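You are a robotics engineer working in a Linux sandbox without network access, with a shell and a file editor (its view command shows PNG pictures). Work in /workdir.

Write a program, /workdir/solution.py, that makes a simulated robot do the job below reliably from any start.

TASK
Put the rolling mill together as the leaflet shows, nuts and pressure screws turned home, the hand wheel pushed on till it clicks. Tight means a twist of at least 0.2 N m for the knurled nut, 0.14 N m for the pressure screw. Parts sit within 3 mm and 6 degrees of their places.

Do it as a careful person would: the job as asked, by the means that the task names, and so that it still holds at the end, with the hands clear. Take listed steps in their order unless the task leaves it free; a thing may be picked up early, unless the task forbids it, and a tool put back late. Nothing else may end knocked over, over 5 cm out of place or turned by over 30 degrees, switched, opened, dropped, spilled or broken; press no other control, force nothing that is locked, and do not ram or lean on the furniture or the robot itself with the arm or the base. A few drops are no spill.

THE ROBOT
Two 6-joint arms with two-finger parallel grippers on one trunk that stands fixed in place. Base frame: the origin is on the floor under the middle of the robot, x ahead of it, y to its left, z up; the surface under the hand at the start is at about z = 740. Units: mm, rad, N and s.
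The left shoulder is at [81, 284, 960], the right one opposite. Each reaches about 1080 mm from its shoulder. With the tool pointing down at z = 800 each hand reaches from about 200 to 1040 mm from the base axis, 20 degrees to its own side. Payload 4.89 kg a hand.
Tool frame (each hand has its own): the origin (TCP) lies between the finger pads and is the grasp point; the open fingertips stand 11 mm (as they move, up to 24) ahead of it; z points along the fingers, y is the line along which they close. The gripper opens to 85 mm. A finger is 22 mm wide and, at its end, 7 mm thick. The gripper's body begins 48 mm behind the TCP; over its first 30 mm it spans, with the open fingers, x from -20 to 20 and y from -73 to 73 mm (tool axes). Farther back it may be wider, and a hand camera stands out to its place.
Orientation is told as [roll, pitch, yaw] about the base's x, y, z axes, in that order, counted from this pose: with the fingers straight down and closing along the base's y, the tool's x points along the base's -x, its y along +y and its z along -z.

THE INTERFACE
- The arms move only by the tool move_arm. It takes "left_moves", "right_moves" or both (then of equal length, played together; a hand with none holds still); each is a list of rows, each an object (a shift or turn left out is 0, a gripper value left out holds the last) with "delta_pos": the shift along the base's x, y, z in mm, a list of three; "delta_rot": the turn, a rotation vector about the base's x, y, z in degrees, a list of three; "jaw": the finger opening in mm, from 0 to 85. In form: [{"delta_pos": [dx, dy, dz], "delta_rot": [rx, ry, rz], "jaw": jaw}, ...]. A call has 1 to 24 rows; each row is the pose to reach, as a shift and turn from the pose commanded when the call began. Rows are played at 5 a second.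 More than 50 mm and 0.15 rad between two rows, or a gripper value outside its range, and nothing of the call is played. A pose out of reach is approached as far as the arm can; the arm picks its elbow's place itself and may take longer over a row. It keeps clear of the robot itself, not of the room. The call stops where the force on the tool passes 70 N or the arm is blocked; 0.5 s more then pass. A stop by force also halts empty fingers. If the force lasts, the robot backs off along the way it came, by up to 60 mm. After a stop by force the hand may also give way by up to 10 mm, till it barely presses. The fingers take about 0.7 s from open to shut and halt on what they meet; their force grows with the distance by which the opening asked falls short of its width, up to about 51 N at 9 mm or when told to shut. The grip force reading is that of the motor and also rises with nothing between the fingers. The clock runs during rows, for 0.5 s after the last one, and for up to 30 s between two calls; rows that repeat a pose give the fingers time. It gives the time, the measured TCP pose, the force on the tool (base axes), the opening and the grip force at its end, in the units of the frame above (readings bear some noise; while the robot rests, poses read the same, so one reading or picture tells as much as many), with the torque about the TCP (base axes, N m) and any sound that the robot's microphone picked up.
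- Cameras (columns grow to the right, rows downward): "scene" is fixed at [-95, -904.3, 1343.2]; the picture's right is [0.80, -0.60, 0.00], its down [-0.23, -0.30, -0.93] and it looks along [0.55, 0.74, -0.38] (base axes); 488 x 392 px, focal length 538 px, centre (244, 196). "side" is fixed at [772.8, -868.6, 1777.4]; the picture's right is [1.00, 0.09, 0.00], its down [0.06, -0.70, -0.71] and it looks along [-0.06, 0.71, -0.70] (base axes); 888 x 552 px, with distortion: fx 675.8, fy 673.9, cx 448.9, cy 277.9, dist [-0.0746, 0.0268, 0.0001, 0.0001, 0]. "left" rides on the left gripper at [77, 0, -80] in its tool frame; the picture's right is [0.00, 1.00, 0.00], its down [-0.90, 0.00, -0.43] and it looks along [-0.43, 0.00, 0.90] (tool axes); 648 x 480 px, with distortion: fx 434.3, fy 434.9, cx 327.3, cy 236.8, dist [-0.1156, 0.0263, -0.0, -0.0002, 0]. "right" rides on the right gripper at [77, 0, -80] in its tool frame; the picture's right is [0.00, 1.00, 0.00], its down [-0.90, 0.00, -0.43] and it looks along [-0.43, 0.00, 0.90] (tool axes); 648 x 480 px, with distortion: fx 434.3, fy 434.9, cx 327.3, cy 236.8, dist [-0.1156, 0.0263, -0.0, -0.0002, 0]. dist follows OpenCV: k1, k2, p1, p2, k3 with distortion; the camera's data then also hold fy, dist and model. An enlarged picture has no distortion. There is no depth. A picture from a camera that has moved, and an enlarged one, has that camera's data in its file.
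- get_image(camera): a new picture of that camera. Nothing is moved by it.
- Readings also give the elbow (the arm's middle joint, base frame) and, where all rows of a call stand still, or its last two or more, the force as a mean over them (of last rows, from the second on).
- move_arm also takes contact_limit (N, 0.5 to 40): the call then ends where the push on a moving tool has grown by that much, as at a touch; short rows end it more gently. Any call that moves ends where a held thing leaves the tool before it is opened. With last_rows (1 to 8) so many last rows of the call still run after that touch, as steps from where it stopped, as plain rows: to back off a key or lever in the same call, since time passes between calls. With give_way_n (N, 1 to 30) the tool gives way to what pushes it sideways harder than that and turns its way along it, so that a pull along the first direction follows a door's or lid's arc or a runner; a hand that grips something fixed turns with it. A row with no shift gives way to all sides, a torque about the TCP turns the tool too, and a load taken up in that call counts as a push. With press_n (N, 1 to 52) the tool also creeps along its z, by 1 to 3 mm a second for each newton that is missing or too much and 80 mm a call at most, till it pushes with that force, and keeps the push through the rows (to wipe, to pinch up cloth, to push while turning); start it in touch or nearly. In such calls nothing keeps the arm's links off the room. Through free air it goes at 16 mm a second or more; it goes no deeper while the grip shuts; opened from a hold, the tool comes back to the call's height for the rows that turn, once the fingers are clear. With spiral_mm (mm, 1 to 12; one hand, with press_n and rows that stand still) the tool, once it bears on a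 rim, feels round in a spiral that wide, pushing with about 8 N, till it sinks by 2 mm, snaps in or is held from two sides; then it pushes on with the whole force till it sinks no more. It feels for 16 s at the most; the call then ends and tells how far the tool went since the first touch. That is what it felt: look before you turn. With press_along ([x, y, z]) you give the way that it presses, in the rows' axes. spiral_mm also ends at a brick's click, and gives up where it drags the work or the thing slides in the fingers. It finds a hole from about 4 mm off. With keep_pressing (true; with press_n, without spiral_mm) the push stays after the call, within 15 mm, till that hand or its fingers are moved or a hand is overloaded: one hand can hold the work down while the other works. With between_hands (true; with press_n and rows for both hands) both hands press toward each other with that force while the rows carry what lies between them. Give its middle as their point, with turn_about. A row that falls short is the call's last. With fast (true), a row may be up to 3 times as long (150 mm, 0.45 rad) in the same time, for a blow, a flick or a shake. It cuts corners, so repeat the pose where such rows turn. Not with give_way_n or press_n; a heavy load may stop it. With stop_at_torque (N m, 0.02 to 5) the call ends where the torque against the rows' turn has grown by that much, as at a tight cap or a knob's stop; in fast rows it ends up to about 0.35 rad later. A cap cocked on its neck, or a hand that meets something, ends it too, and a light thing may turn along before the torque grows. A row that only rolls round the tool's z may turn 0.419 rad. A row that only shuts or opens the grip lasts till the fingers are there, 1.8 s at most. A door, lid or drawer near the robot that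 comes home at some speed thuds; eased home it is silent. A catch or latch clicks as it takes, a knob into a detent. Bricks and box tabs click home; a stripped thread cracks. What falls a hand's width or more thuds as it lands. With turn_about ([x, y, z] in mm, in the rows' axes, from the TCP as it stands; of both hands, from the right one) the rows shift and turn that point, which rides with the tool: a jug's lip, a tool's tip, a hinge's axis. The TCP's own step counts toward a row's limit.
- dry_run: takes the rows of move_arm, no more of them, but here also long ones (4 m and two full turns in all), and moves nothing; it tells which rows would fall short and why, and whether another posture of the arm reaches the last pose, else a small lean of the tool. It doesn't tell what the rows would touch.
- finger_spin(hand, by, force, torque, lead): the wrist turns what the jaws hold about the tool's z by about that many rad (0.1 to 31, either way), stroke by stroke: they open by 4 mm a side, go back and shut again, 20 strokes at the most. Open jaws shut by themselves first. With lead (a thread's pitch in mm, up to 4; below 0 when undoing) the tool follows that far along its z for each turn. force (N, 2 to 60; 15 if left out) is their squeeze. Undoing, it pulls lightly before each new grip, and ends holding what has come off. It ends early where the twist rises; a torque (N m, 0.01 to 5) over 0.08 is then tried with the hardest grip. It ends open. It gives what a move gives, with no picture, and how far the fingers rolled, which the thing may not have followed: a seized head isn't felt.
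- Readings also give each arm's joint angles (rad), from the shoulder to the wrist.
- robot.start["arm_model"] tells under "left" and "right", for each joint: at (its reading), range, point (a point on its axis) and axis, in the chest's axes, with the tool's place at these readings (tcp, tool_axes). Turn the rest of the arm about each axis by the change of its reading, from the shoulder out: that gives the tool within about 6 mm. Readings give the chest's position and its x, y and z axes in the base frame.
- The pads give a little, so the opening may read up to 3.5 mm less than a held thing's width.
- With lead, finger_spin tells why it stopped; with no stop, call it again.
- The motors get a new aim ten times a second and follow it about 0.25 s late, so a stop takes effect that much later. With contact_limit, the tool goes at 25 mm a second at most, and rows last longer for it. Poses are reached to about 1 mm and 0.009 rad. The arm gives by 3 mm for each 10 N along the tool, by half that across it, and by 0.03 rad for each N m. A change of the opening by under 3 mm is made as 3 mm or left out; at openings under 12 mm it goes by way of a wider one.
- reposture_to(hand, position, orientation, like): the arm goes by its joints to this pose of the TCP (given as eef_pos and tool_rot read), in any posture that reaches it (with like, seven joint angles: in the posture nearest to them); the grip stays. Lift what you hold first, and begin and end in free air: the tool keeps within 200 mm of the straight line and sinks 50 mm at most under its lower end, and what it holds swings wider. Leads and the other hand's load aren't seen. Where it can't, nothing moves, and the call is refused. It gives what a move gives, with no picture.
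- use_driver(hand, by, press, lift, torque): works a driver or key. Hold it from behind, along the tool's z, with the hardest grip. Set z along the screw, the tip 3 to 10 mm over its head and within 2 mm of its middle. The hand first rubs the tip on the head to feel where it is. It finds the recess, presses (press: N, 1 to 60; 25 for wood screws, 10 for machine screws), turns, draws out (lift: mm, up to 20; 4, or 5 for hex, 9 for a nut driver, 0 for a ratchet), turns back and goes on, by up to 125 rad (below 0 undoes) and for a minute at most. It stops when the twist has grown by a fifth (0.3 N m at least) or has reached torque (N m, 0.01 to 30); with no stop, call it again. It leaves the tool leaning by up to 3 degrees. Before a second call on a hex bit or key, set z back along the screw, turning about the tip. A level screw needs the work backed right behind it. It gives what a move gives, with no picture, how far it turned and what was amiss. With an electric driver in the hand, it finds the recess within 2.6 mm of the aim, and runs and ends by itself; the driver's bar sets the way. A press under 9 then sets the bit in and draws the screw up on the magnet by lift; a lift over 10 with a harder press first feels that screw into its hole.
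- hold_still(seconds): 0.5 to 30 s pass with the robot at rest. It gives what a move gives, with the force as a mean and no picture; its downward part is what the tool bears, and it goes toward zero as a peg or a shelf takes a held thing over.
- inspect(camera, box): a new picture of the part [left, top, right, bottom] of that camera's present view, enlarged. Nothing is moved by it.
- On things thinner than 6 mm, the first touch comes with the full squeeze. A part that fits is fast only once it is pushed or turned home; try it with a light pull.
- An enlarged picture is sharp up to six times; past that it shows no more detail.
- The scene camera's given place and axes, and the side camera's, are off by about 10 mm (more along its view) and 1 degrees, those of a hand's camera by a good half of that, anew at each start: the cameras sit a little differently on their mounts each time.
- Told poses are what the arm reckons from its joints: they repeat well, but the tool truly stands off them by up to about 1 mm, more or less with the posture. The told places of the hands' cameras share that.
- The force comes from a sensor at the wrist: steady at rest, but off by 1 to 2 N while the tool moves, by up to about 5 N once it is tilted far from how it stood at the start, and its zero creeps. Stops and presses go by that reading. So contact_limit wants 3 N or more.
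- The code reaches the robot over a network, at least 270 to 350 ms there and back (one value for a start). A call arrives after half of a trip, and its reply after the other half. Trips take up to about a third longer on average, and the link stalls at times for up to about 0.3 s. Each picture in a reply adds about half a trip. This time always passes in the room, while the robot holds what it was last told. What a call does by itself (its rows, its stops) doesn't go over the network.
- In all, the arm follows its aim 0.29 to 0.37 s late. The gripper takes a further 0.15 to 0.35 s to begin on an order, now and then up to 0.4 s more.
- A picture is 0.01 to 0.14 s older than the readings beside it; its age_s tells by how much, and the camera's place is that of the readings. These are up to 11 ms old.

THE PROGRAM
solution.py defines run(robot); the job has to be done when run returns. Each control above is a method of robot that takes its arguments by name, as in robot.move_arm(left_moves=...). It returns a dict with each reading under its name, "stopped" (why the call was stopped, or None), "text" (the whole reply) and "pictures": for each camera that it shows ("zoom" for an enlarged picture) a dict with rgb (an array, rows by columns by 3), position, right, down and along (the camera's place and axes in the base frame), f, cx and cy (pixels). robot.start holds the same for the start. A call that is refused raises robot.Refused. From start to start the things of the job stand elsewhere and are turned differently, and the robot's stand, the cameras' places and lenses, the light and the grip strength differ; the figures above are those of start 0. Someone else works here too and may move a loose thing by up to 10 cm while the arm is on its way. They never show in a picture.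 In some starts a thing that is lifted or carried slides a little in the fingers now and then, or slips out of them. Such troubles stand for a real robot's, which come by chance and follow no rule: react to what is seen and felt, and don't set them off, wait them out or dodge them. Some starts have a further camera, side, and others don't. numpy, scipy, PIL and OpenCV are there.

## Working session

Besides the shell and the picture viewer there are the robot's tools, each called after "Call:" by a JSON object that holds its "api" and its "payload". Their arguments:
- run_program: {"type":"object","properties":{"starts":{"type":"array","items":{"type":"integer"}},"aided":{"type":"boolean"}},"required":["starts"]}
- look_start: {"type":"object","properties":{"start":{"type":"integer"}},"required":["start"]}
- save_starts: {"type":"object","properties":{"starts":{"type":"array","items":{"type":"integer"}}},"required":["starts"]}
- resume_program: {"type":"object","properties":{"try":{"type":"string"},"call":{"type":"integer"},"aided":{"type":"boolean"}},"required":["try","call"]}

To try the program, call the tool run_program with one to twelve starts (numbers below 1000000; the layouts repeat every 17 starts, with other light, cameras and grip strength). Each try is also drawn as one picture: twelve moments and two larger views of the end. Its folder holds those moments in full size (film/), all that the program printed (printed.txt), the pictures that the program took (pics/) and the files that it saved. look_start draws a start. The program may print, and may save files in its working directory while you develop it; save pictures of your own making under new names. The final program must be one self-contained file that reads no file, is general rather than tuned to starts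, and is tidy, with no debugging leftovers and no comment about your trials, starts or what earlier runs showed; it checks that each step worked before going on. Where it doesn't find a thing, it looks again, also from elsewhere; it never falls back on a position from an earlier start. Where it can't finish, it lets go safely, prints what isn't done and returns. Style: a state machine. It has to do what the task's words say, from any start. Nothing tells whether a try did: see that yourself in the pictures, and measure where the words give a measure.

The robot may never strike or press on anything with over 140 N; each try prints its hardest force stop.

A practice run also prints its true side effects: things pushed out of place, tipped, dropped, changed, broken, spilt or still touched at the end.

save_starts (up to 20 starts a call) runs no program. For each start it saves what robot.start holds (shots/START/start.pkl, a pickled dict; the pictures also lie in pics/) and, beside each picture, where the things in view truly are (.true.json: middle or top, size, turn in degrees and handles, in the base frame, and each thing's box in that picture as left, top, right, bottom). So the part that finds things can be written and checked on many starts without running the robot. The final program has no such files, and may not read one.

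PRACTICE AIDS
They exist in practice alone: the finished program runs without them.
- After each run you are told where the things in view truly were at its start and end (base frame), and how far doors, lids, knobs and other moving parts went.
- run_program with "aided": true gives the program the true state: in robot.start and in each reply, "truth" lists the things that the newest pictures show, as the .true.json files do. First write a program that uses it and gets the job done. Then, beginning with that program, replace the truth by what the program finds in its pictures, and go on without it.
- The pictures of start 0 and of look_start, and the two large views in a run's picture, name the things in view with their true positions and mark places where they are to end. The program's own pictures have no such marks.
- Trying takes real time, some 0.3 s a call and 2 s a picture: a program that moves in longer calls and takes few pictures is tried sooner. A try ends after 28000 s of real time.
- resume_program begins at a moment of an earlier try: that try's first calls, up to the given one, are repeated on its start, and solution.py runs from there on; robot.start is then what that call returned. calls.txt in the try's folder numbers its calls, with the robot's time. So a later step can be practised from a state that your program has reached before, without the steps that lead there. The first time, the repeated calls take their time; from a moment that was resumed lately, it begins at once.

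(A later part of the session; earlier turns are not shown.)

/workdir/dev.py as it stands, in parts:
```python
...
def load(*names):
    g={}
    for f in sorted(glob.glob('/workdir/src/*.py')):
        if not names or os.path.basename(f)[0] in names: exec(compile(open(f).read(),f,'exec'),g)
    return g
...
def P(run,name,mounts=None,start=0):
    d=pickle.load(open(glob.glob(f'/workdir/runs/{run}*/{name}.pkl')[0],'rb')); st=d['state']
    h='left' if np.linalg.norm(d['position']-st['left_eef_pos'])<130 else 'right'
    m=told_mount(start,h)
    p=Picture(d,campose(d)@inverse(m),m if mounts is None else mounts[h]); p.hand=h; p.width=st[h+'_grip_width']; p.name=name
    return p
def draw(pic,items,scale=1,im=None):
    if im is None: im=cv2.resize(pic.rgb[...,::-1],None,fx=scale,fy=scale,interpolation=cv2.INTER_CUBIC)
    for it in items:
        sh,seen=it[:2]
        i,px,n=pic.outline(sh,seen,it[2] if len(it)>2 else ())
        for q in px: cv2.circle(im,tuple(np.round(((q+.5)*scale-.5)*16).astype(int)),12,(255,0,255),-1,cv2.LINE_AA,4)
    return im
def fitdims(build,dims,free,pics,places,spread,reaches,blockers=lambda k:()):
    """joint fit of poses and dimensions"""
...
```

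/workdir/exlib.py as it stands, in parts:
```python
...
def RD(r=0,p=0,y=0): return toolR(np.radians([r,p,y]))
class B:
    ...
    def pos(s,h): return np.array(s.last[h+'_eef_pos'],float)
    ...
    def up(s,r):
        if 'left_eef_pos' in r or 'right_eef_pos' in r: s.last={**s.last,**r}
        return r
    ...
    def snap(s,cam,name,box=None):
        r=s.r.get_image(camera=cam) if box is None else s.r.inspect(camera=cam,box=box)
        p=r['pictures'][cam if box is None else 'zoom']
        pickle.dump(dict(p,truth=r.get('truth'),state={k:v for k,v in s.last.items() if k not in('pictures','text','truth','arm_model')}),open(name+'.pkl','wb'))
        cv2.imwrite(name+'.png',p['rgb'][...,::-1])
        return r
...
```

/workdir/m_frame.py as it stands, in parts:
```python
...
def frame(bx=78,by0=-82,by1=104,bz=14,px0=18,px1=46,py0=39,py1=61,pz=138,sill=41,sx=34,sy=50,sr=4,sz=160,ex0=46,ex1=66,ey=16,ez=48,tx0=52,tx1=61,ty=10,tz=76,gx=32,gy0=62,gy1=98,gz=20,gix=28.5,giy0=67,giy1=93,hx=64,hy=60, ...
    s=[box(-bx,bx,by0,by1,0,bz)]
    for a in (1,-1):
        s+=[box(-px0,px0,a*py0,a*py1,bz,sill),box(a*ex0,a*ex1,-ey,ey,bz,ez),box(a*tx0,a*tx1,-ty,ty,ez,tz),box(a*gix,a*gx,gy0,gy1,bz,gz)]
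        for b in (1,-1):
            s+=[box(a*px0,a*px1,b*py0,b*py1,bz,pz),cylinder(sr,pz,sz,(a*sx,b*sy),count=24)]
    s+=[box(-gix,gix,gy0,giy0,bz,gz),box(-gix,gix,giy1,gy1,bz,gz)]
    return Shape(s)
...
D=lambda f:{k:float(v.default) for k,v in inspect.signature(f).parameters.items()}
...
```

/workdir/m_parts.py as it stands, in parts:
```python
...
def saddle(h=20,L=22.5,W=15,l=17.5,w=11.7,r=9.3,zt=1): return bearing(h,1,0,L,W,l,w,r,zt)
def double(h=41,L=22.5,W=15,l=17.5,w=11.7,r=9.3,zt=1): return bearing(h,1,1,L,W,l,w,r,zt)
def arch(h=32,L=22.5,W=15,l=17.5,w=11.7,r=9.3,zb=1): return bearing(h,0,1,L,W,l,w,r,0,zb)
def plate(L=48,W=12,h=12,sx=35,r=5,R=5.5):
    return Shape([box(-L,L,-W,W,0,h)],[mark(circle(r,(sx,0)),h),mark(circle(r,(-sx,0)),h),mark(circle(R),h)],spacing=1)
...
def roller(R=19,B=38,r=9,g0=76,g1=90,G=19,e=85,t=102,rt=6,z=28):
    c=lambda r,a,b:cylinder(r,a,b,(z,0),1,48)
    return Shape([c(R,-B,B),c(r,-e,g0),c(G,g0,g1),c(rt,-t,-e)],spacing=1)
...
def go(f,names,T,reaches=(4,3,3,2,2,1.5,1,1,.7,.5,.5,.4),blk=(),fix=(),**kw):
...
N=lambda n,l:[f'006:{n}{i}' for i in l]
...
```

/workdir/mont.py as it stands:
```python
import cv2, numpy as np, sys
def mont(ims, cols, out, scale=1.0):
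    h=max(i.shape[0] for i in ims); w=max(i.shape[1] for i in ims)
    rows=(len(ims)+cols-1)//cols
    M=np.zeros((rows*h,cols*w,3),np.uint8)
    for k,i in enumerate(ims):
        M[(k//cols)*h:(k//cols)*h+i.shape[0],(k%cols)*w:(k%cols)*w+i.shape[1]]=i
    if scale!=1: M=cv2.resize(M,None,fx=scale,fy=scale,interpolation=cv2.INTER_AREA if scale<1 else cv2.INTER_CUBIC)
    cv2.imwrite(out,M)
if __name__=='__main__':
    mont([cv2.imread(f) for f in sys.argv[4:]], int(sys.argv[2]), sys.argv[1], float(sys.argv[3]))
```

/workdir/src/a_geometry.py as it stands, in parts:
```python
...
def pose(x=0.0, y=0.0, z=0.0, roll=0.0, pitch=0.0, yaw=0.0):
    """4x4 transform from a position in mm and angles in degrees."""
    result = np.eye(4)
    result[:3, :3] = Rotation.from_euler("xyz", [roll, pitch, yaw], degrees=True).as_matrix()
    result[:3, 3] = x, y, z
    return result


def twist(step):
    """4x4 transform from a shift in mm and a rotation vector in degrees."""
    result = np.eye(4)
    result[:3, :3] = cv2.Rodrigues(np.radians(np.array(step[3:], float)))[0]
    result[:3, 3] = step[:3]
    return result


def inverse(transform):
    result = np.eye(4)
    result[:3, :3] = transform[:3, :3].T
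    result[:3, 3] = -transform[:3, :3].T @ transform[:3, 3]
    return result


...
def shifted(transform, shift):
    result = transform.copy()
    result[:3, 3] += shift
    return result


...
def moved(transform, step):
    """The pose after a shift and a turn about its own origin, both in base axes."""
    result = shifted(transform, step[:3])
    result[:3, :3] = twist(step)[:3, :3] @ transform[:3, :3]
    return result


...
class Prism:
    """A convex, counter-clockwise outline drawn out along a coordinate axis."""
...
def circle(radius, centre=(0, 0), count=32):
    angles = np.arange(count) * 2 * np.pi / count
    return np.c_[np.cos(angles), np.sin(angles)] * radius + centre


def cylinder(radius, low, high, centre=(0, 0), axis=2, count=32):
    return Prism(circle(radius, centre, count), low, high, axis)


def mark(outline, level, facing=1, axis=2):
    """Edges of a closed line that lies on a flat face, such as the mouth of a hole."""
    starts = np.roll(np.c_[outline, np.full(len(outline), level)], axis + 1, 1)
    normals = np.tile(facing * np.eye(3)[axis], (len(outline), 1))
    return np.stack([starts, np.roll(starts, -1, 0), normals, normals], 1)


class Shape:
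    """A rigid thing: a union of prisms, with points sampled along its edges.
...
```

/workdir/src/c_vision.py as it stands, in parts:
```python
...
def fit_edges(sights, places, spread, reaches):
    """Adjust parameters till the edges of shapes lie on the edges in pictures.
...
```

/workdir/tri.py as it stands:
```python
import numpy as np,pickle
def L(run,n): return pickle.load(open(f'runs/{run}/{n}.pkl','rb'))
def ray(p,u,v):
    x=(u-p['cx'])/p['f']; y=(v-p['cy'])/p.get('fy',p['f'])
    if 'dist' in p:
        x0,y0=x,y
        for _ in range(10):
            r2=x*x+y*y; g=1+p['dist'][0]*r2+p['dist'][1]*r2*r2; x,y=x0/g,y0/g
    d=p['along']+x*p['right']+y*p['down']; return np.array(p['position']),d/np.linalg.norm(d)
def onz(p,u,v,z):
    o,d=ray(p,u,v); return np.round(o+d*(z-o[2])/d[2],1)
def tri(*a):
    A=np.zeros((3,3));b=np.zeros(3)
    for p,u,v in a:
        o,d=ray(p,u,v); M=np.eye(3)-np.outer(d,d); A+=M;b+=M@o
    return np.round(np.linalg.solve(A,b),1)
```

View /workdir/view/a.png

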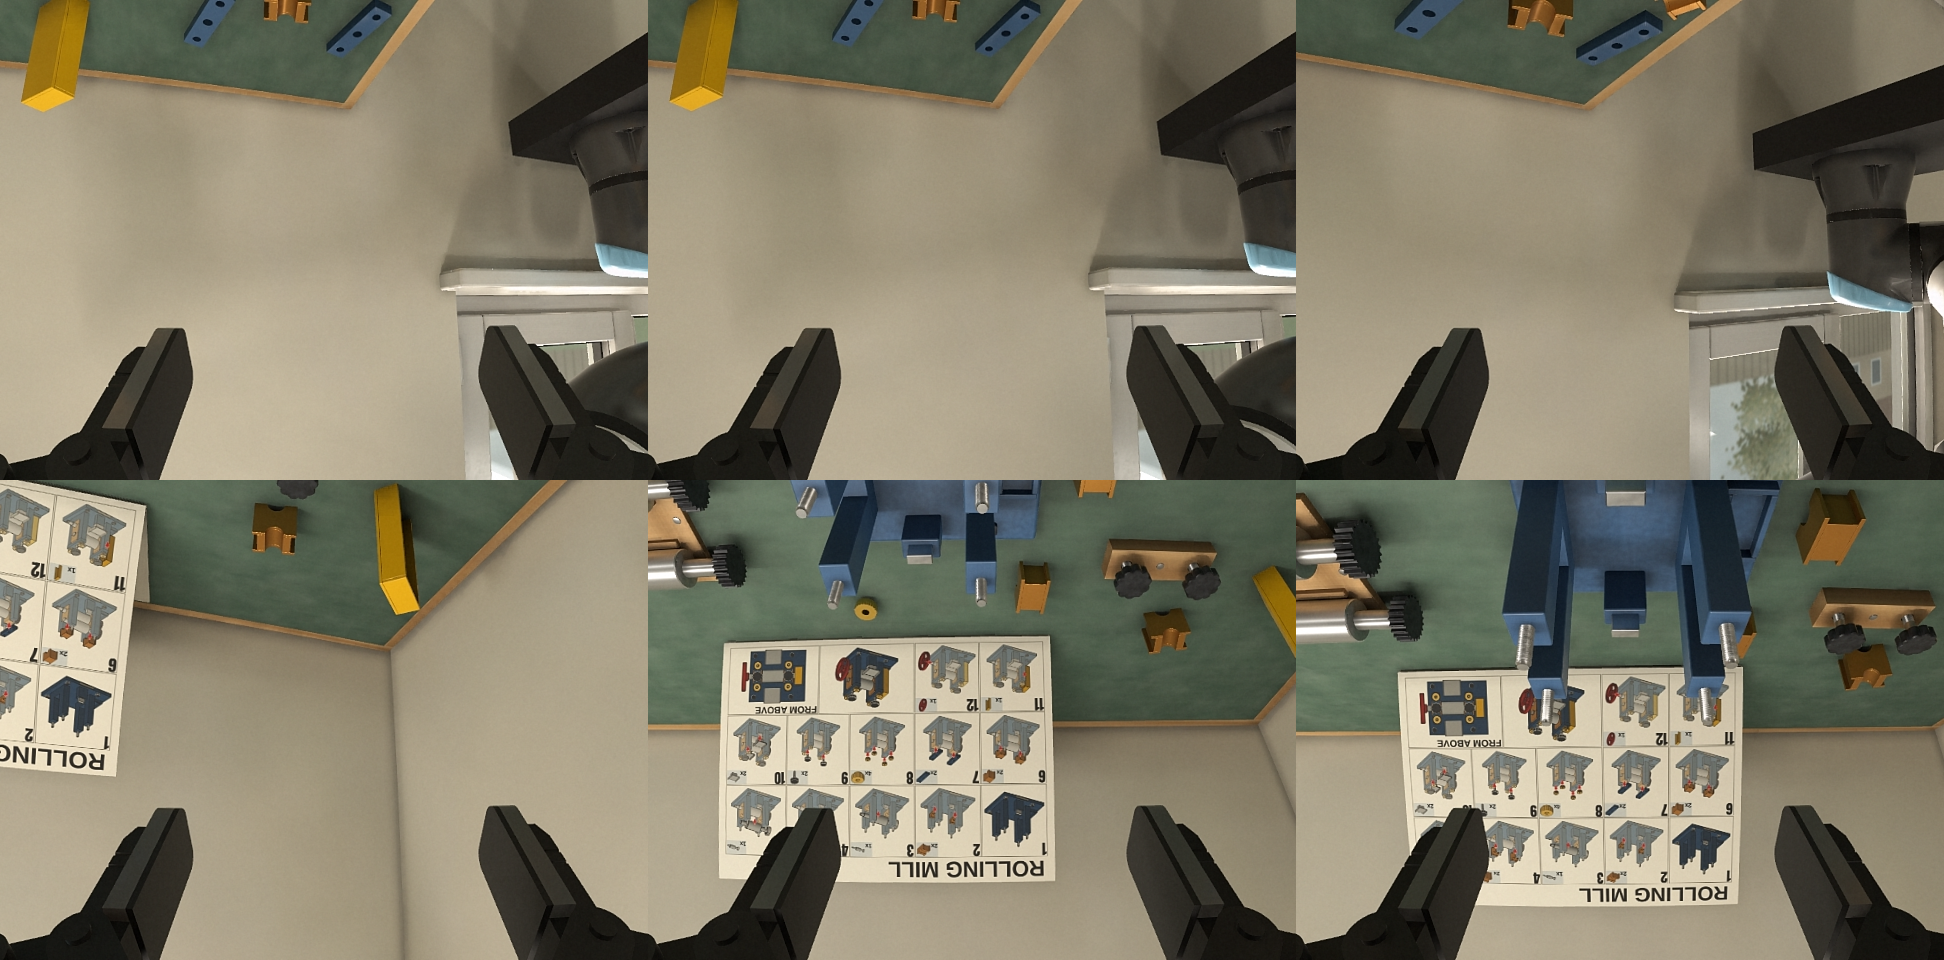

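```bash
cd /workdir; python3 - <<'EOF'
from tri import *
r='007_start0'
w=[L(r,'w%d'%i) for i in range(6)]
for p in w: print(p['state']['left_eef_pos'],p['state']['left_tool_rot'],p['state']['left_joint angles'])
print('sill',tri((w[0],441,288),(w[2],379,308)),tri((w[0],442,274),(w[2],379,295)))
def ony(p,u,v,y):
    o,d=ray(p,u,v); return np.round(o+d*(y-o[1])/d[1],1)
print('sill on y',[ony(w[0],442,288,y) for y in (540,550,560,600)], ony(w[0],448,268,600), ony(w[0],457,292,600))
print('leaflet',tri((w[4],402,156),(w[5],446,187),(w[3],145,24)),tri((w[4],76,163),(w[5],102,191)),tri((w[4],407,399),(w[5],442,423),(w[3],115,295)), onz(w[4],402,156,740),onz(w[4],76,163,740))
print('corner',onz(w[3],389,168,740),onz(w[4],610,242,740), tri((w[3],389,168),(w[4],610,242)))
EOF
cat > m_w.py <<'EOF'
from m_parts import *
def wheel(R=48,ri=38,W=7,hr=12,h0=9,h1=15,b=6.3,z=53,ch=2):
    n=48; ring=lambda r:circle(r,(z,0),n)
    o,m,i=ring(R),ring(R-ch),ring(ri)
    s=[]
    for k in range(n):
        j=(k+1)%n
        s+=[Prism([i[k],m[k],m[j],i[j]],-W,W,1),Prism([m[k],o[k],o[j],m[j]],-W+ch,W-ch,1)]
    s+=[cylinder(hr,-h0,h1,(z,0),1)]
    return Shape(s,[mark(circle(b,(z,0)),h1,1,1),mark(circle(b,(z,0)),-h0,-1,1)],spacing=1)
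def stand(X=45,Y=30,h=5,w0=8,w1=18,wl=40,wh=29):
    return Shape([box(-X,X,-Y,Y,0,h),box(-wl,wl,w0,w1,h,wh),box(-wl,wl,-w0,-w1,h,wh)])
ims=N('wheel',range(5))+N('wheelb',range(2))+['004:wh_a','004:wh_b','004:wh_top']
R=(6,5,4,3,3,2,2,1.5,1,1,.7,.5,.5,.4)
a,sh,T=go(wheel,ims,pose(565,-334,740),R,blk=[(stand(),pose(565,-334,740))],fix=['ch']); o=a[:7]
o+=go(stand,ims,T,R,blk=[(sh,T)])[0][2:3]
mont(o,4,'view/a.png',.7)
EOF
python3 m_w.py
```

```text
[649.8, 104.5, 1098.6] [0.016, -0.922, 1.871] [0.49, 1.086, 0.0, 0.075, 0.4, 2.154, 2.608]
[649.9, 105.7, 1099.3] [0.018, -0.922, 1.869] [0.489, 1.093, 0.0, 0.059, 0.391, 2.154, 2.604]
[649.2, 150.1, 1000.6] [-0.002, -1.044, 2.099] [0.414, 1.047, 0.0, 0.447, 0.546, 2.107, 2.791]
[649.8, 300.6, 1100.5] [-0.01, -0.785, 0.358] [0.098, 0.051, 0.0, 1.997, 2.782, 1.878, 0.333]
[649.9, 99.2, 1099.6] [0.005, -0.525, -0.002] [0.365, 0.211, 0.0, 1.655, 2.36, 1.754, 0.316]
[599.5, 50.2, 1000.1] [0.004, -0.696, -0.002] [0.513, 0.3, 0.0, 1.927, 2.855, 1.894, 0.407]
sill [ 295.8  601.4 1028.2] [ 298.1  595.7 1007.2]
sill on y [array([ 334.5,  540. , 1034.4]), array([ 328. ,  550. , 1033.5]), array([ 321.6,  560. , 1032.5]), array([ 295.8,  600. , 1028.7])] [282.3 600.  996.2] [ 267.9  600.  1034.9]
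leaflet [932.7 194.1 741.6] [ 935.3 -227.   743.1] [1080.   196.6 1002.9] [932.9 194.4 740. ] [ 938.5 -230.   740. ]
corner [1133.5  589.4  740. ] [1130.9  583.3  740. ] [1149.7  598.5  728.8]
wheel
support [0.62 0.75 0.25 0.2  0.17 0.25 0.22 0.21 0.23 0.62]
R=43.98(0.06), ri=40.41(0.06), W=7.08(0.03), hr=10.44(0.10), h0=8.46(0.08), h1=14.91(0.12), b=6.68(0.14), z=53.13(0.22)
pose [ 569.45 -334.28  740.  ] 0.29  view err 0.64
stand
support [0.62 0.74 0.51 0.61 0.59 0.54 0.52 0.61 0.57 0.65]
X=51.68(0.16), Y=29.82(0.04), h=4.87(0.10), w0=7.91(0.04), w1=17.76(0.04), wl=38.08(0.20), wh=28.93(0.11)
pose [ 572.76 -333.89  739.96] 0.02  view err 0.54
```

View /workdir/view/a.png

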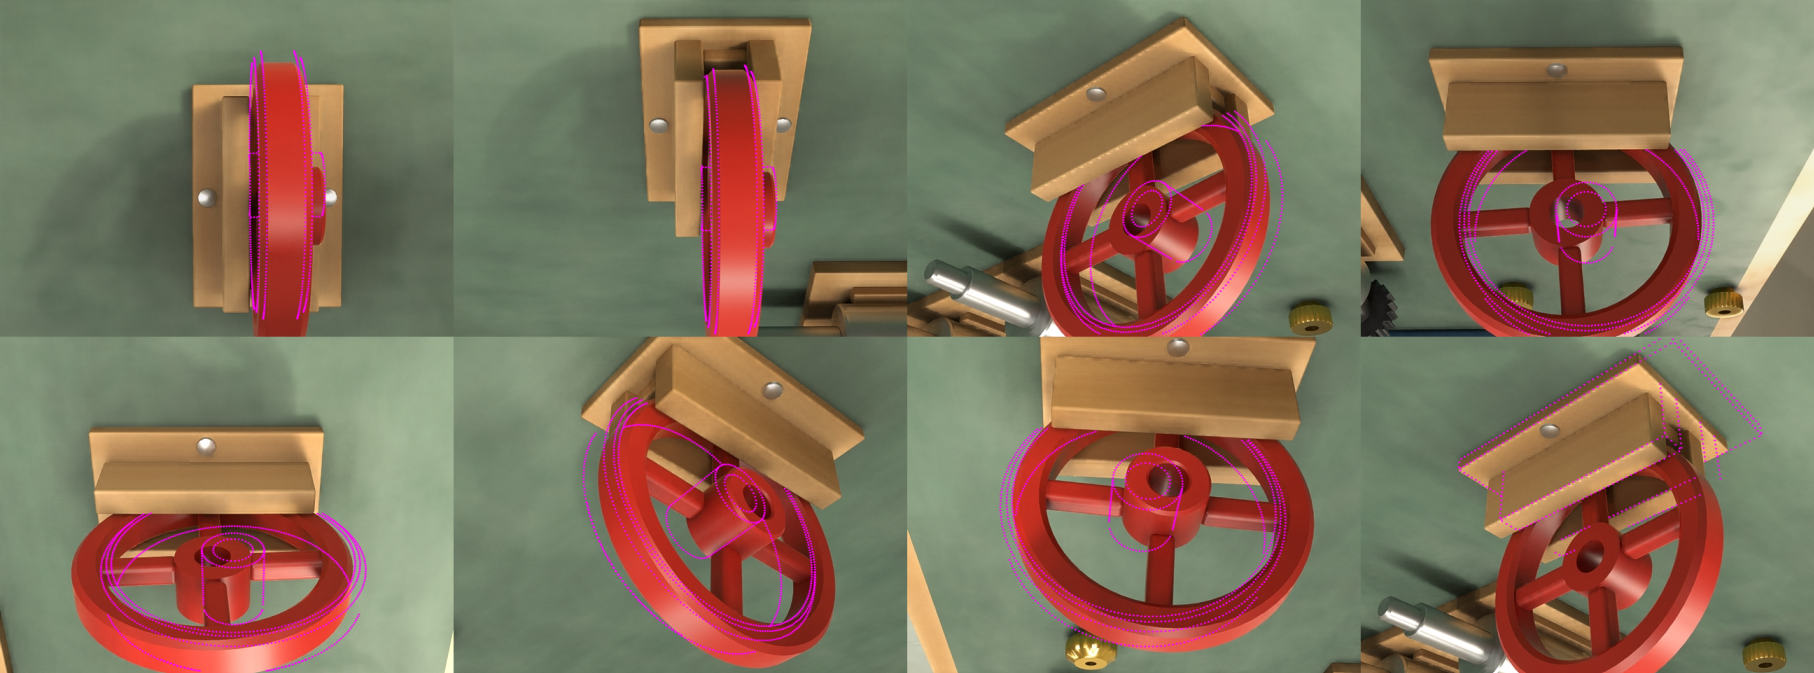

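```bash
cd /workdir; sed -i 's/pose(565,-334,740)/pose(577,-334,740)/g; s/R=48,ri=38/R=45,ri=36/; s/z=53,ch/z=51,ch/' m_w.py; python3 m_w.py; cp view/a.png view/b.png
cat > m_cal.py <<'EOF'
from dev import *
from m_frame import D
M=pickle.load(open('mounts0.pkl','rb'))
def finger(x=11,y0=1.2,y1=6.4,L=37.5,r=4,yi=0):
    # pad of the finger on +y, inner face at y=0, tip at z=0
    a=np.linspace(0,np.pi/2,7)
    o=[(-L,-x)]+[(-r+r*np.sin(t),-x+r-r*np.cos(t)) for t in a]+[(-r+r*np.cos(t),x-r+r*np.sin(t)) for t in a]+[(-L,x)]
    return Shape([Prism(o,yi,y1,1)],[np.array([[(x,y0,-L),(x,y0,-r),(1,0,0),(1,0,0)]],float)],plain=[box(-7.5,7.5,y1,y1+6,-L-10,-7)],spacing=.7)
def tip(w): 
    return -33.6+np.sqrt(57.15**2-(w/2-5.5)**2)
if __name__=='__main__':
  o=[]
  for h in ('left','right'):
    base=[P('005',f'G{z}{h[0]}{w}',M) for z,w in (('',85),('z',50),('z',25),('z',0),('',50),('',25),('',0))]
    print([p.width for p in base],[round(tip(p.width),1) for p in base])
    pics=base+base; n=len(base)
    def places(x):
        out=[]
        for k,p in enumerate(pics):
            j=[0,1,2,3,1,2,3][k%n]
            T=pose(0,p.width/2+x[10+j],tip(p.width)+x[6+j])
            if k>=n: T=np.diag([1,-1,1,1.])@T
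            out.append(inverse(p.mount@twist(x[:6]))@T)
        return out
    d=D(finger)
    x,d=fitdims(finger,d,['y0','y1','L','r'],pics,places,[.01,.5,2,.01,.2,.2]+[2]*4+[.1]*4,[2,2,1.5,1,1,.7,.5,.3,.3,.2])
    print(h,x)
    s=places(x); sh=finger(**d)
    o+=[draw(base[k],[(sh,s[k]),(sh,s[k+n])]) for k in (0,1,3)]
  mont(o,3,'view/a.png',1)
EOF
python3 m_cal.py
```

```text
wheel
support [0.82 0.85 0.79 0.73 0.8  0.79 0.8  0.75 0.77 0.81]
R=46.91(0.04), ri=38.90(0.04), W=7.00(0.01), hr=12.96(0.03), h0=4.99(0.05), h1=14.09(0.07), b=6.25(0.05), z=52.17(0.21)
pose [ 576.47 -334.15  740.  ] 0.02  view err 0.59
stand
support [0.87 0.84 0.89 0.91 0.87 0.84 0.91 0.84 0.78 0.86]
X=44.71(0.05), Y=29.83(0.04), h=4.85(0.09), w0=7.92(0.04), w1=17.74(0.04), wl=39.69(0.05), wh=28.91(0.10)
pose [ 579.63 -333.92  739.96] 0.03  view err 0.54
[85.1, 50.4, 25.2, 0.0, 50.4, 25.2, 0.0] [np.float64(9.9), np.float64(20.0), np.float64(23.1), np.float64(23.3), np.float64(20.0), np.float64(23.1), np.float64(23.3)]
support [0.82 0.9  0.91 0.47 0.86 0.86 0.85 0.89 0.91 0.91 0.54 0.88 0.87 0.82]
y0=1.57(0.02), y1=6.58(0.03), L=37.35(0.17), r=4.97(0.25)
left [-0.    0.95  0.2  -0.   -0.24  0.05  1.59  1.54  1.44  1.29  0.04 -0.07  0.05 -0.56]
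[85.1, 50.4, 25.2, 0.0, 50.4, 25.2, 0.0] [np.float64(9.9), np.float64(20.0), np.float64(23.1), np.float64(23.3), np.float64(20.0), np.float64(23.1), np.float64(23.3)]
support [0.75 0.87 0.81 0.87 0.83 0.82 0.85 0.85 0.91 0.79 0.73 0.85 0.78 0.84]
y0=1.53(0.02), y1=6.56(0.03), L=40.67(0.18), r=4.82(0.25)
right [-0.    0.69 -1.28 -0.   -0.3   0.15  1.44  1.4   1.16  1.05  0.03 -0.08  0.02 -0.65]
```

View /workdir/view/a.png

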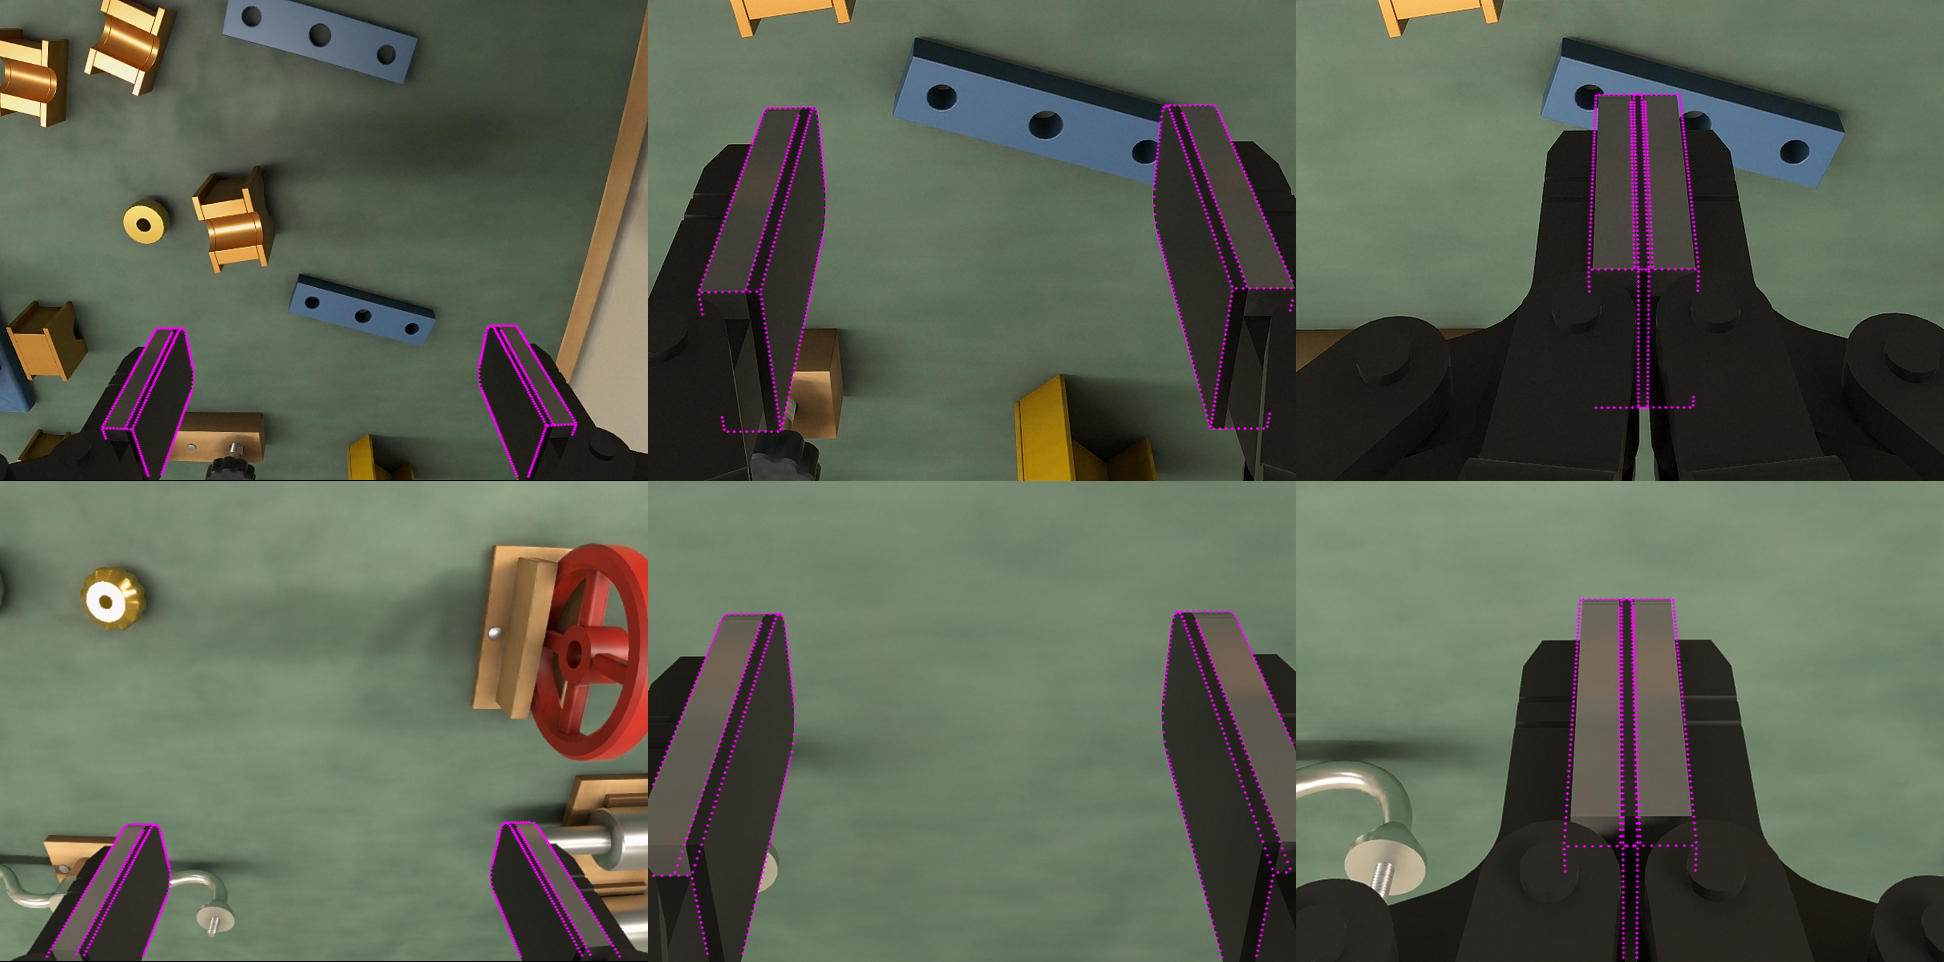

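```bash
cd /workdir; cat > m_joint.py <<'EOF'
from m_parts import *
from m_cal import finger
import m_frame
def tip(w): return -32.5+np.sqrt(57.15**2-(w/2-5.5)**2)
fg=finger(11,1.55,6.55,37.5,5)
FD=dict(bx=79,by0=-76,by1=107.5,bz=13,px0=18.2,px1=46.6,py0=41.2,py1=62.7,pz=136.3,sill=41.7,sx=35,sy=52,sr=3,sz=161,ex0=52.4,ex1=71.5,ey=16.7,ez=55.5,tx0=57.4,tx1=66.5,ty=10.7,tz=71.7,gx=33,gix=29,gy0=67,giy0=71,giy1=97,gy1=101,gz=22)
objs={'left':[(saddle(20,22.5,15,17.5,11.5,9.4,0),pose(530,238.9,740,yaw=-15.5),N('sad',range(5))),
 (double(40.5,22.5,15,17.5,11.5,9.4,0),pose(609.7,348,740,yaw=8.9),N('dbl',range(3))+['004:dbl_a','004:dbl_b','004:dbl_top']),
 (arch(32,22.5,15,17.5,11.5,9.4,0),pose(702.8,203.8,740,yaw=.3),N('arch',range(4))),
 (plate(48,12,12,35,4.75,5.5),pose(683.6,421.8,740,yaw=71.75),N('plate',range(4))),
 (frame(**FD),pose(699.5,51,740),[f'005:Fl{i}' for i in range(8)]+N('post',range(5)))],
 'right':[(frame(**FD),pose(699.5,51,740),[f'005:Fr{i}' for i in range(6)]+['004:f_front','004:f_right','004:f_right2']),
 (roller(20,36,9,77,91,21.3,82,99,6,27),pose(707,-234,740),N('roll',range(3))+['004:rol_top','004:rol_front','004:rol_side'])]}
out={}
for h in ('left','right'):
  for fs in (0.001,1):
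    base=[P('005',f'G{z}{h[0]}{w}',M) for z,w in (('',85),('z',50),('z',25))]
    sights=[(p,fg,()) for p in base*2]; own=[]
    for j,(sh,T,ns) in enumerate(objs[h]):
        for n in ns: sights.append((P(*n.split(':'),M),sh,())); own.append(j)
    no=len(objs[h])
    def places(x):
        mt=M[h]@twist(x[:6]); S=np.diag([1+x[6]/100,1+x[6]/100,1,1]); o=[]
        for k,p in enumerate(base*2):
            o.append(S@inverse(mt)@np.diag([1,1 if k<3 else -1,1,1.])@pose(0,p.width/2,tip(p.width)+x[7]))
        for k,j in enumerate(own):
            e=x[8+4*no+3*k:11+4*no+3*k]; q=x[8+4*j:12+4*j]
            o.append(S@inverse(shifted(sights[6+k][0].tool,e)@mt)@moved(objs[h][j][1],np.r_[q[:3],0,0,q[3]]))
        return o
    x,sup,C=fit_edges(sights,places,[3,3,3,.5,.5,.5,fs,.3]+[2,2,1,1]*no+[.4]*3*len(own),[2,1.5,1,.7,.5,.4,.4])
    print(h,'mount',x[:6],'f%',x[6].round(2),np.sqrt(C[6,6]).round(2),'tip',x[7].round(2),np.round(sup,2))
    for j in range(no): print('   ',objs[h][j][1][:3,3]+x[8+4*j:11+4*j],x[11+4*j].round(2))
    print(x[8+4*no:].reshape(-1,3).T)
    if fs<.1: out[h]=M[h]@twist(x[:6])
pickle.dump(out,open('mounts1.pkl','wb'))
EOF
export OMP_NUM_THREADS=1 OPENBLAS_NUM_THREADS=1; time python3 m_joint.py
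```

```text
left mount [-0.66  1.59 -1.1   0.14  0.05 -0.06] f% -0.0 0.0 tip -0.56 [0.81 0.91 0.9  0.89 0.9  0.9  0.78 0.89 0.86 0.85 0.88 0.86 0.78 0.88 0.85 0.88 0.86 0.96 0.92 0.88 0.97 0.75 0.81 0.91 0.91 0.76 0.76 0.69 0.71 0.8  0.69 0.71 0.68 0.63 0.77 0.72 0.78 0.69]
    [530.41 238.33 740.12] 0.08
    [610.73 347.74 740.1 ] 0.08
    [703.48 203.03 739.76] 0.14
    [684.84 421.62 739.78] 0.12
    [699.33  50.44 740.18] 0.15
[[-0.45 -0.23  0.17  0.57 -0.07  0.18 -0.25 -0.16  0.41  0.04 -0.27 -0.28 -0.43  0.05  0.63  0.03 -0.34 -0.31  0.57 -0.5  -0.14 -0.19  0.28  0.31  0.58  0.21 -0.73  0.19  0.4   0.19 -0.32 -0.27]
 [-0.13  0.31  0.69  0.04 -0.89 -1.04 -0.13  0.15  0.82  0.18  0.03 -0.55 -0.16  0.54  0.2   0.51  0.31 -0.04 -0.77 -0.46 -0.27 -0.07  0.65 -0.17  0.15  0.23 -0.28  0.53  0.14  0.15 -0.16 -0.41]
 [ 0.09  0.11  0.31 -0.16 -0.36 -0.29  0.25 -0.31  0.13 -0.12  0.32  0.17 -0.09  0.19 -0.24  0.14  0.49 -0.28 -0.32  0.11 -0.1  -0.23  0.12  0.1   0.13 -0.05 -0.04  0.19  0.07 -0.04 -0.11 -0.19]]
left mount [-0.57  1.09  0.93  0.05  0.01 -0.04] f% -1.03 0.1 tip 0.33 [0.81 0.91 0.9  0.9  0.91 0.9  0.78 0.89 0.86 0.85 0.88 0.86 0.78 0.88 0.85 0.88 0.86 0.99 0.93 0.88 0.97 0.79 0.82 0.91 0.92 0.77 0.78 0.69 0.71 0.79 0.7  0.74 0.7  0.65 0.78 0.72 0.81 0.72]
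    [530.27 238.37 740.15] 0.05
    [610.53 347.68 740.14] 0.06
    [703.28 203.12 739.86] 0.1
    [684.64 421.51 739.86] 0.05
    [699.07  50.65 740.78] 0.09
[[-0.44 -0.11  0.21  0.42 -0.09  0.12 -0.26 -0.11  0.44  0.11 -0.33 -0.4  -0.29  0.18  0.49 -0.01 -0.28 -0.17  0.42 -0.3   0.17  0.03  0.2   0.28  0.21  0.04 -0.81 -0.04  0.19  0.41 -0.02 -0.34]
 [-0.06  0.33  0.52 -0.16 -0.61 -0.85 -0.15  0.18  0.63  0.18  0.01 -0.38  0.    0.38  0.02  0.35  0.2   0.01 -0.54 -0.19  0.04 -0.15  0.47 -0.56 -0.06  0.24 -0.12  0.64 -0.2  -0.01  0.13 -0.2 ]
 [ 0.09  0.13  0.29 -0.14 -0.39 -0.3   0.23 -0.24  0.13 -0.13  0.3   0.26 -0.13  0.09 -0.2   0.23  0.45 -0.3  -0.36 -0.05 -0.02 -0.18  0.08  0.03  0.11 -0.18 -0.2   0.24  0.12  0.03  0.07 -0.19]]
right mount [-0.91  0.59 -1.31 -0.04  0.11 -0.06] f% -0.0 0.0 tip 0.32 [0.77 0.91 0.94 0.85 0.94 0.92 0.73 0.75 0.73 0.67 0.68 0.67 0.75 0.67 0.67 0.64 0.69 0.57 0.68 0.68 0.61]
    [699.9   50.99 740.29] 0.14
    [ 707.42 -234.06  740.43] 0.12
[[-0.29 -0.18 -0.17 -0.07  0.04  0.53  0.13 -0.15  0.15 -0.26 -0.18  1.14 -0.55 -0.05 -0.12]
 [-0.1   0.19  0.15 -0.54  0.22 -0.07 -0.03  0.19 -0.01 -0.    0.25  0.18 -0.21  0.32 -0.55]
 [ 0.33  0.14 -0.11  0.04 -0.27  0.19  0.   -0.36 -0.01  0.37 -0.26  0.19  0.18 -0.2  -0.34]]
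right mount [-0.9   0.54 -1.13 -0.05  0.11 -0.06] f% -0.12 0.11 tip 0.4 [0.77 0.91 0.94 0.85 0.94 0.91 0.73 0.75 0.73 0.67 0.67 0.67 0.76 0.67 0.66 0.64 0.69 0.57 0.68 0.68 0.61]
    [699.85  50.95 740.38] 0.14
    [ 707.39 -234.08  740.48] 0.12
[[-0.28 -0.14 -0.17 -0.11 -0.    0.56  0.16 -0.19  0.17 -0.28 -0.15  1.14 -0.56 -0.02 -0.14]
 [-0.12  0.16  0.16 -0.53  0.27 -0.13 -0.05  0.23  0.02 -0.01  0.25  0.19 -0.2   0.31 -0.55]
 [ 0.3   0.14 -0.11  0.03 -0.27  0.18  0.01 -0.35  0.    0.35 -0.25  0.21  0.16 -0.18 -0.37]]
real	0m11.581s
user	0m11.078s
sys	0m0.488s
```

```bash
cd /workdir; cat exlib.py > solution.py; cat >> solution.py <<'EOF'
def run(robot):
    b=B(robot)
    h='left'
    def show(tag,r): print(tag,r['clock'],r[h+'_eef_pos'],r[h+'_tool_rot'],r[h+'_ft_force'],r[h+'_wrist_torque'],r[h+'_grip_width'],r[h+'_gripper_force'],r['stopped'])
    def exact(p,R,n=3,tag=''):
        for i in range(n): show(f'{tag}{i}',b.go(h,p,R))
    b.go('right',[500,-400,1080],RD(0,0,0))
    exact([530.3,238.4,850],RD(0,0,-15.5),4,'pre')
    for d in ([.3,0,0],[.3,0,0],[-.3,0,0],[-.3,0,0],[0,.3,0],[0,.3,0],[0,-.6,0],[0,0,-5],[0,0,-5],[0,0,5],[0,0,5]):
        show(str(d),b.up(robot.move_arm(left_moves=[dict(delta_pos=d)])))
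    show('hold',b.up(robot.hold_still(seconds=1)))
    b.go(h,jaw=50); b.snap(h,'pre')
    exact([530.3,238.4,767],RD(0,0,-15.5),2,'down')
    r=b.up(robot.move_arm(left_moves=[dict(jaw=0)])); show('shut',r); print(r['text'])
    show('hold',b.up(robot.hold_still(seconds=.5)))
    show('lift',b.go(h,[530.3,238.4,800],RD(0,0,-15.5))); b.snap(h,'held')
    b.go(h,[560,200,950],RD())
    exact([699.3,102.5,935],RD(),2,'hover'); b.snap(h,'hover0')
    exact([699.3,102.5,910],RD(),3,'hover'); b.snap(h,'hover1'); b.snap(h,'hover2',[177,200,477,420])
    r=b.go(h,[699.3,102.5,809],RD(),contact_limit=6); show('ins',r); print(r['text'])
    b.snap(h,'in0'); b.snap('side','side',[380,200,520,330])
    r=b.up(robot.move_arm(left_moves=[dict(jaw=40)])); show('open',r)
    b.snap(h,'in1')
    show('up',b.go(h,b.pos(h)+[0,0,90])); b.snap(h,'out')
EOF
```

```text
(no output)
```

Call:
{"api": "run_program", "payload": {"starts": [0], "aided": true}}

```text
start 0: the program ran to its end; ended at 52 s after 41 calls; force stops 0; side effects: none; picture: runs/008_start0/film.png
truly, at the start (base frame, mm): saddle bearing middle [531.0, 238.0, 750.0], turned -106.0 degrees; saddle bearing middle [516.0, 298.0, 750.0], turned -116.0 degrees; double bearing middle [611.0, 347.0, 760.0], turned -81.0 degrees; double bearing middle [897.0, 327.0, 760.0], turned 12.0 degrees; arch bearing middle [838.0, 159.0, 756.0], turned -93.0 degrees; arch bearing middle [704.0, 203.0, 756.0], turned -90.0 degrees; long roller middle [707.0, -240.0, 768.0], turned 0.0 degrees; short roller middle [793.0, -224.0, 768.0], turned -180.0 degrees; bridge plate middle [685.0, 421.0, 746.0], turned -18.0 degrees; bridge plate middle [516.0, 395.0, 746.0], turned 164.0 degrees; feed table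 middle [506.0, 141.0, 756.0], turned -46.0 degrees; feed table middle [548.0, -20.0, 756.0], turned 142.0 degrees; gear guard middle [841.0, 441.0, 799.0], turned 134.0 degrees; knurled nut middle [477.0, -107.0, 747.0], turned -65.0 degrees; knurled nut middle [871.0, -28.0, 747.0], turned -56.0 degrees; knurled nut middle [617.0, 289.0, 747.0], turned 4.0 degrees
truly, at the end (base frame, mm): saddle bearing middle [700.0, 102.0, 792.0], turned -90.0 degrees; saddle bearing middle [516.0, 298.0, 750.0], turned -116.0 degrees; double bearing middle [611.0, 347.0, 760.0], turned -81.0 degrees; double bearing middle [897.0, 327.0, 760.0], turned 12.0 degrees; arch bearing middle [838.0, 159.0, 756.0], turned -93.0 degrees; arch bearing middle [704.0, 203.0, 756.0], turned -90.0 degrees; long roller middle [707.0, -240.0, 768.0], turned 0.0 degrees; short roller middle [793.0, -224.0, 768.0], turned -180.0 degrees; bridge plate middle [685.0, 421.0, 746.0], turned -18.0 degrees; bridge plate middle [516.0, 395.0, 746.0], turned 164.0 degrees; feed table middle [506.0, 141.0, 756.0], turned -46.0 degrees; feed table middle [548.0, -20.0, 756.0], turned 142.0 degrees; gear guard middle [841.0, 441.0, 799.0], turned 134.0 degrees; knurled nut middle [477.0, -107.0, 747.0], turned -65.0 degrees; knurled nut middle [871.0, -28.0, 747.0], turned -56.0 degrees; knurled nut middle [617.0, 289.0, 747.0], turned 4.0 degrees
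: [0.05, -0.03, 0.02]
right_grip_width: 85.1
right_gripper_force: 0.1
right_joint angles: [-0.262, -0.161, 0.0, 1.878, 1.716, 1.571, -0.264]
right_elbow: [-3.9, -396.1, 1380.0]
left joints allow a turn about the tool's z of: [2.793, -3.142]
chest position: [-0.1, -0.2, 960.2]
chest axes: [[1.0, 0.0, 0.0], [0.0, 1.0, 0.0], [0.0, 0.0, 1.0]]
hold 30.5 [530.5, 238.6, 767.6] [0.005, -0.003, -0.271] [0.6, 0.3, 0.3] [-0.04, 0.09, 0.0] 30.1 50.5 None
lift 31.6 [530.3, 238.8, 800.1] [-0.003, 0.0, -0.271] [0.0, 0.2, -1.3] [-0.02, 0.03, -0.01] 30.1 50.6 None
hover0 35.5 [698.8, 102.2, 934.6] [-0.004, 0.003, -0.002] [0.0, 0.1, -1.2] [-0.03, -0.01, 0.0] 30.1 51.2 None
hover1 36.7 [699.8, 103.0, 935.4] [0.004, -0.002, 0.007] [0.3, 0.1, -1.2] [-0.02, 0.05, 0.01] 30.1 51.1 None
hover0 38.4 [699.2, 101.9, 909.6] [0.004, 0.0, -0.002] [0.6, -0.1, -0.8] [0.02, 0.11, 0.02] 30.1 50.9 None
hover1 39.6 [699.8, 102.8, 910.5] [-0.004, 0.005, -0.002] [0.2, -0.1, -1.0] [0.02, 0.04, -0.01] 30.1 50.9 None
hover2 40.7 [699.4, 102.0, 909.8] [-0.002, -0.009, -0.002] [0.6, 0.5, -1.4] [-0.06, 0.07, 0.0] 30.1 50.9 None
ins 46.6 [699.1, 102.6, 820.1] [0.005, -0.002, 0.0] [-0.7, -0.2, -0.6] [-0.18, -0.32, 0.01] 30.1 51.0 stopped in row 3 (left hand): the force on the tool changed by as much as was asked; the commanded pose now lies on the row's line, as far along as the tool got
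clock: 46.6
left_eef_pos: [699.1, 102.6, 820.1]
left_tool_rot: [0.005, -0.002, 0.0]
left_ft_force: [-0.7, -0.2, -0.6]
left_wrist_torque: [-0.18, -0.32, 0.01]
left_grip_width: 30.1
left_gripper_force: 51.0
left_joint angles: [0.274, 0.709, 0.0, 1.457, 2.168, 1.576, 0.274]
left_elbow: [325.1, 338.0, 1283.0]
right_eef_pos: [499.9, -399.8, 1080.3]
right_tool_rot: [0.0, 0.001, 0.0]
right_ft_force: [0.5, -0.2, 0.5]
right_wrist_torque: [0.04, 0.06, 0.02]
right_grip_width: 85.1
right_gripper_force: 0.0
right_joint angles: [-0.262, -0.161, 0.0, 1.878, 1.716, 1.571, -0.264]
right_elbow: [-3.9, -396.1, 1380.0]
left joints allow a turn about the tool's z of: [3.316, -2.793]
chest position: [-0.1, -0.2, 960.2]
chest axes: [[1.0, 0.0, 0.0], [0.0, 1.0, 0.0], [0.0, 0.0, 1.0]]
stopped in row 3 (left hand): the force on the tool changed by as much as was asked; the commanded pose now lies on the row's line, as far along as the tool got
open 49.1 [698.5, 103.4, 820.6] [-0.002, 0.003, 0.0] [0.3, 0.2, 0.5] [-0.01, 0.05, 0.02] 40.9 0.0 None
up 51.0 [698.2, 103.1, 909.8] [-0.002, 0.003, 0.0] [0.1, 0.1, 0.2] [-0.01, 0.01, 0.02] 40.9 0.1 None
```

```bash
cd /workdir; d=$(ls -d runs/* | tail -1); python3 mont.py view/a.png 4 .75 $d/{pre,held,hover0,hover2,in0,side,in1,out}.png
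```

```text
(no output)
```

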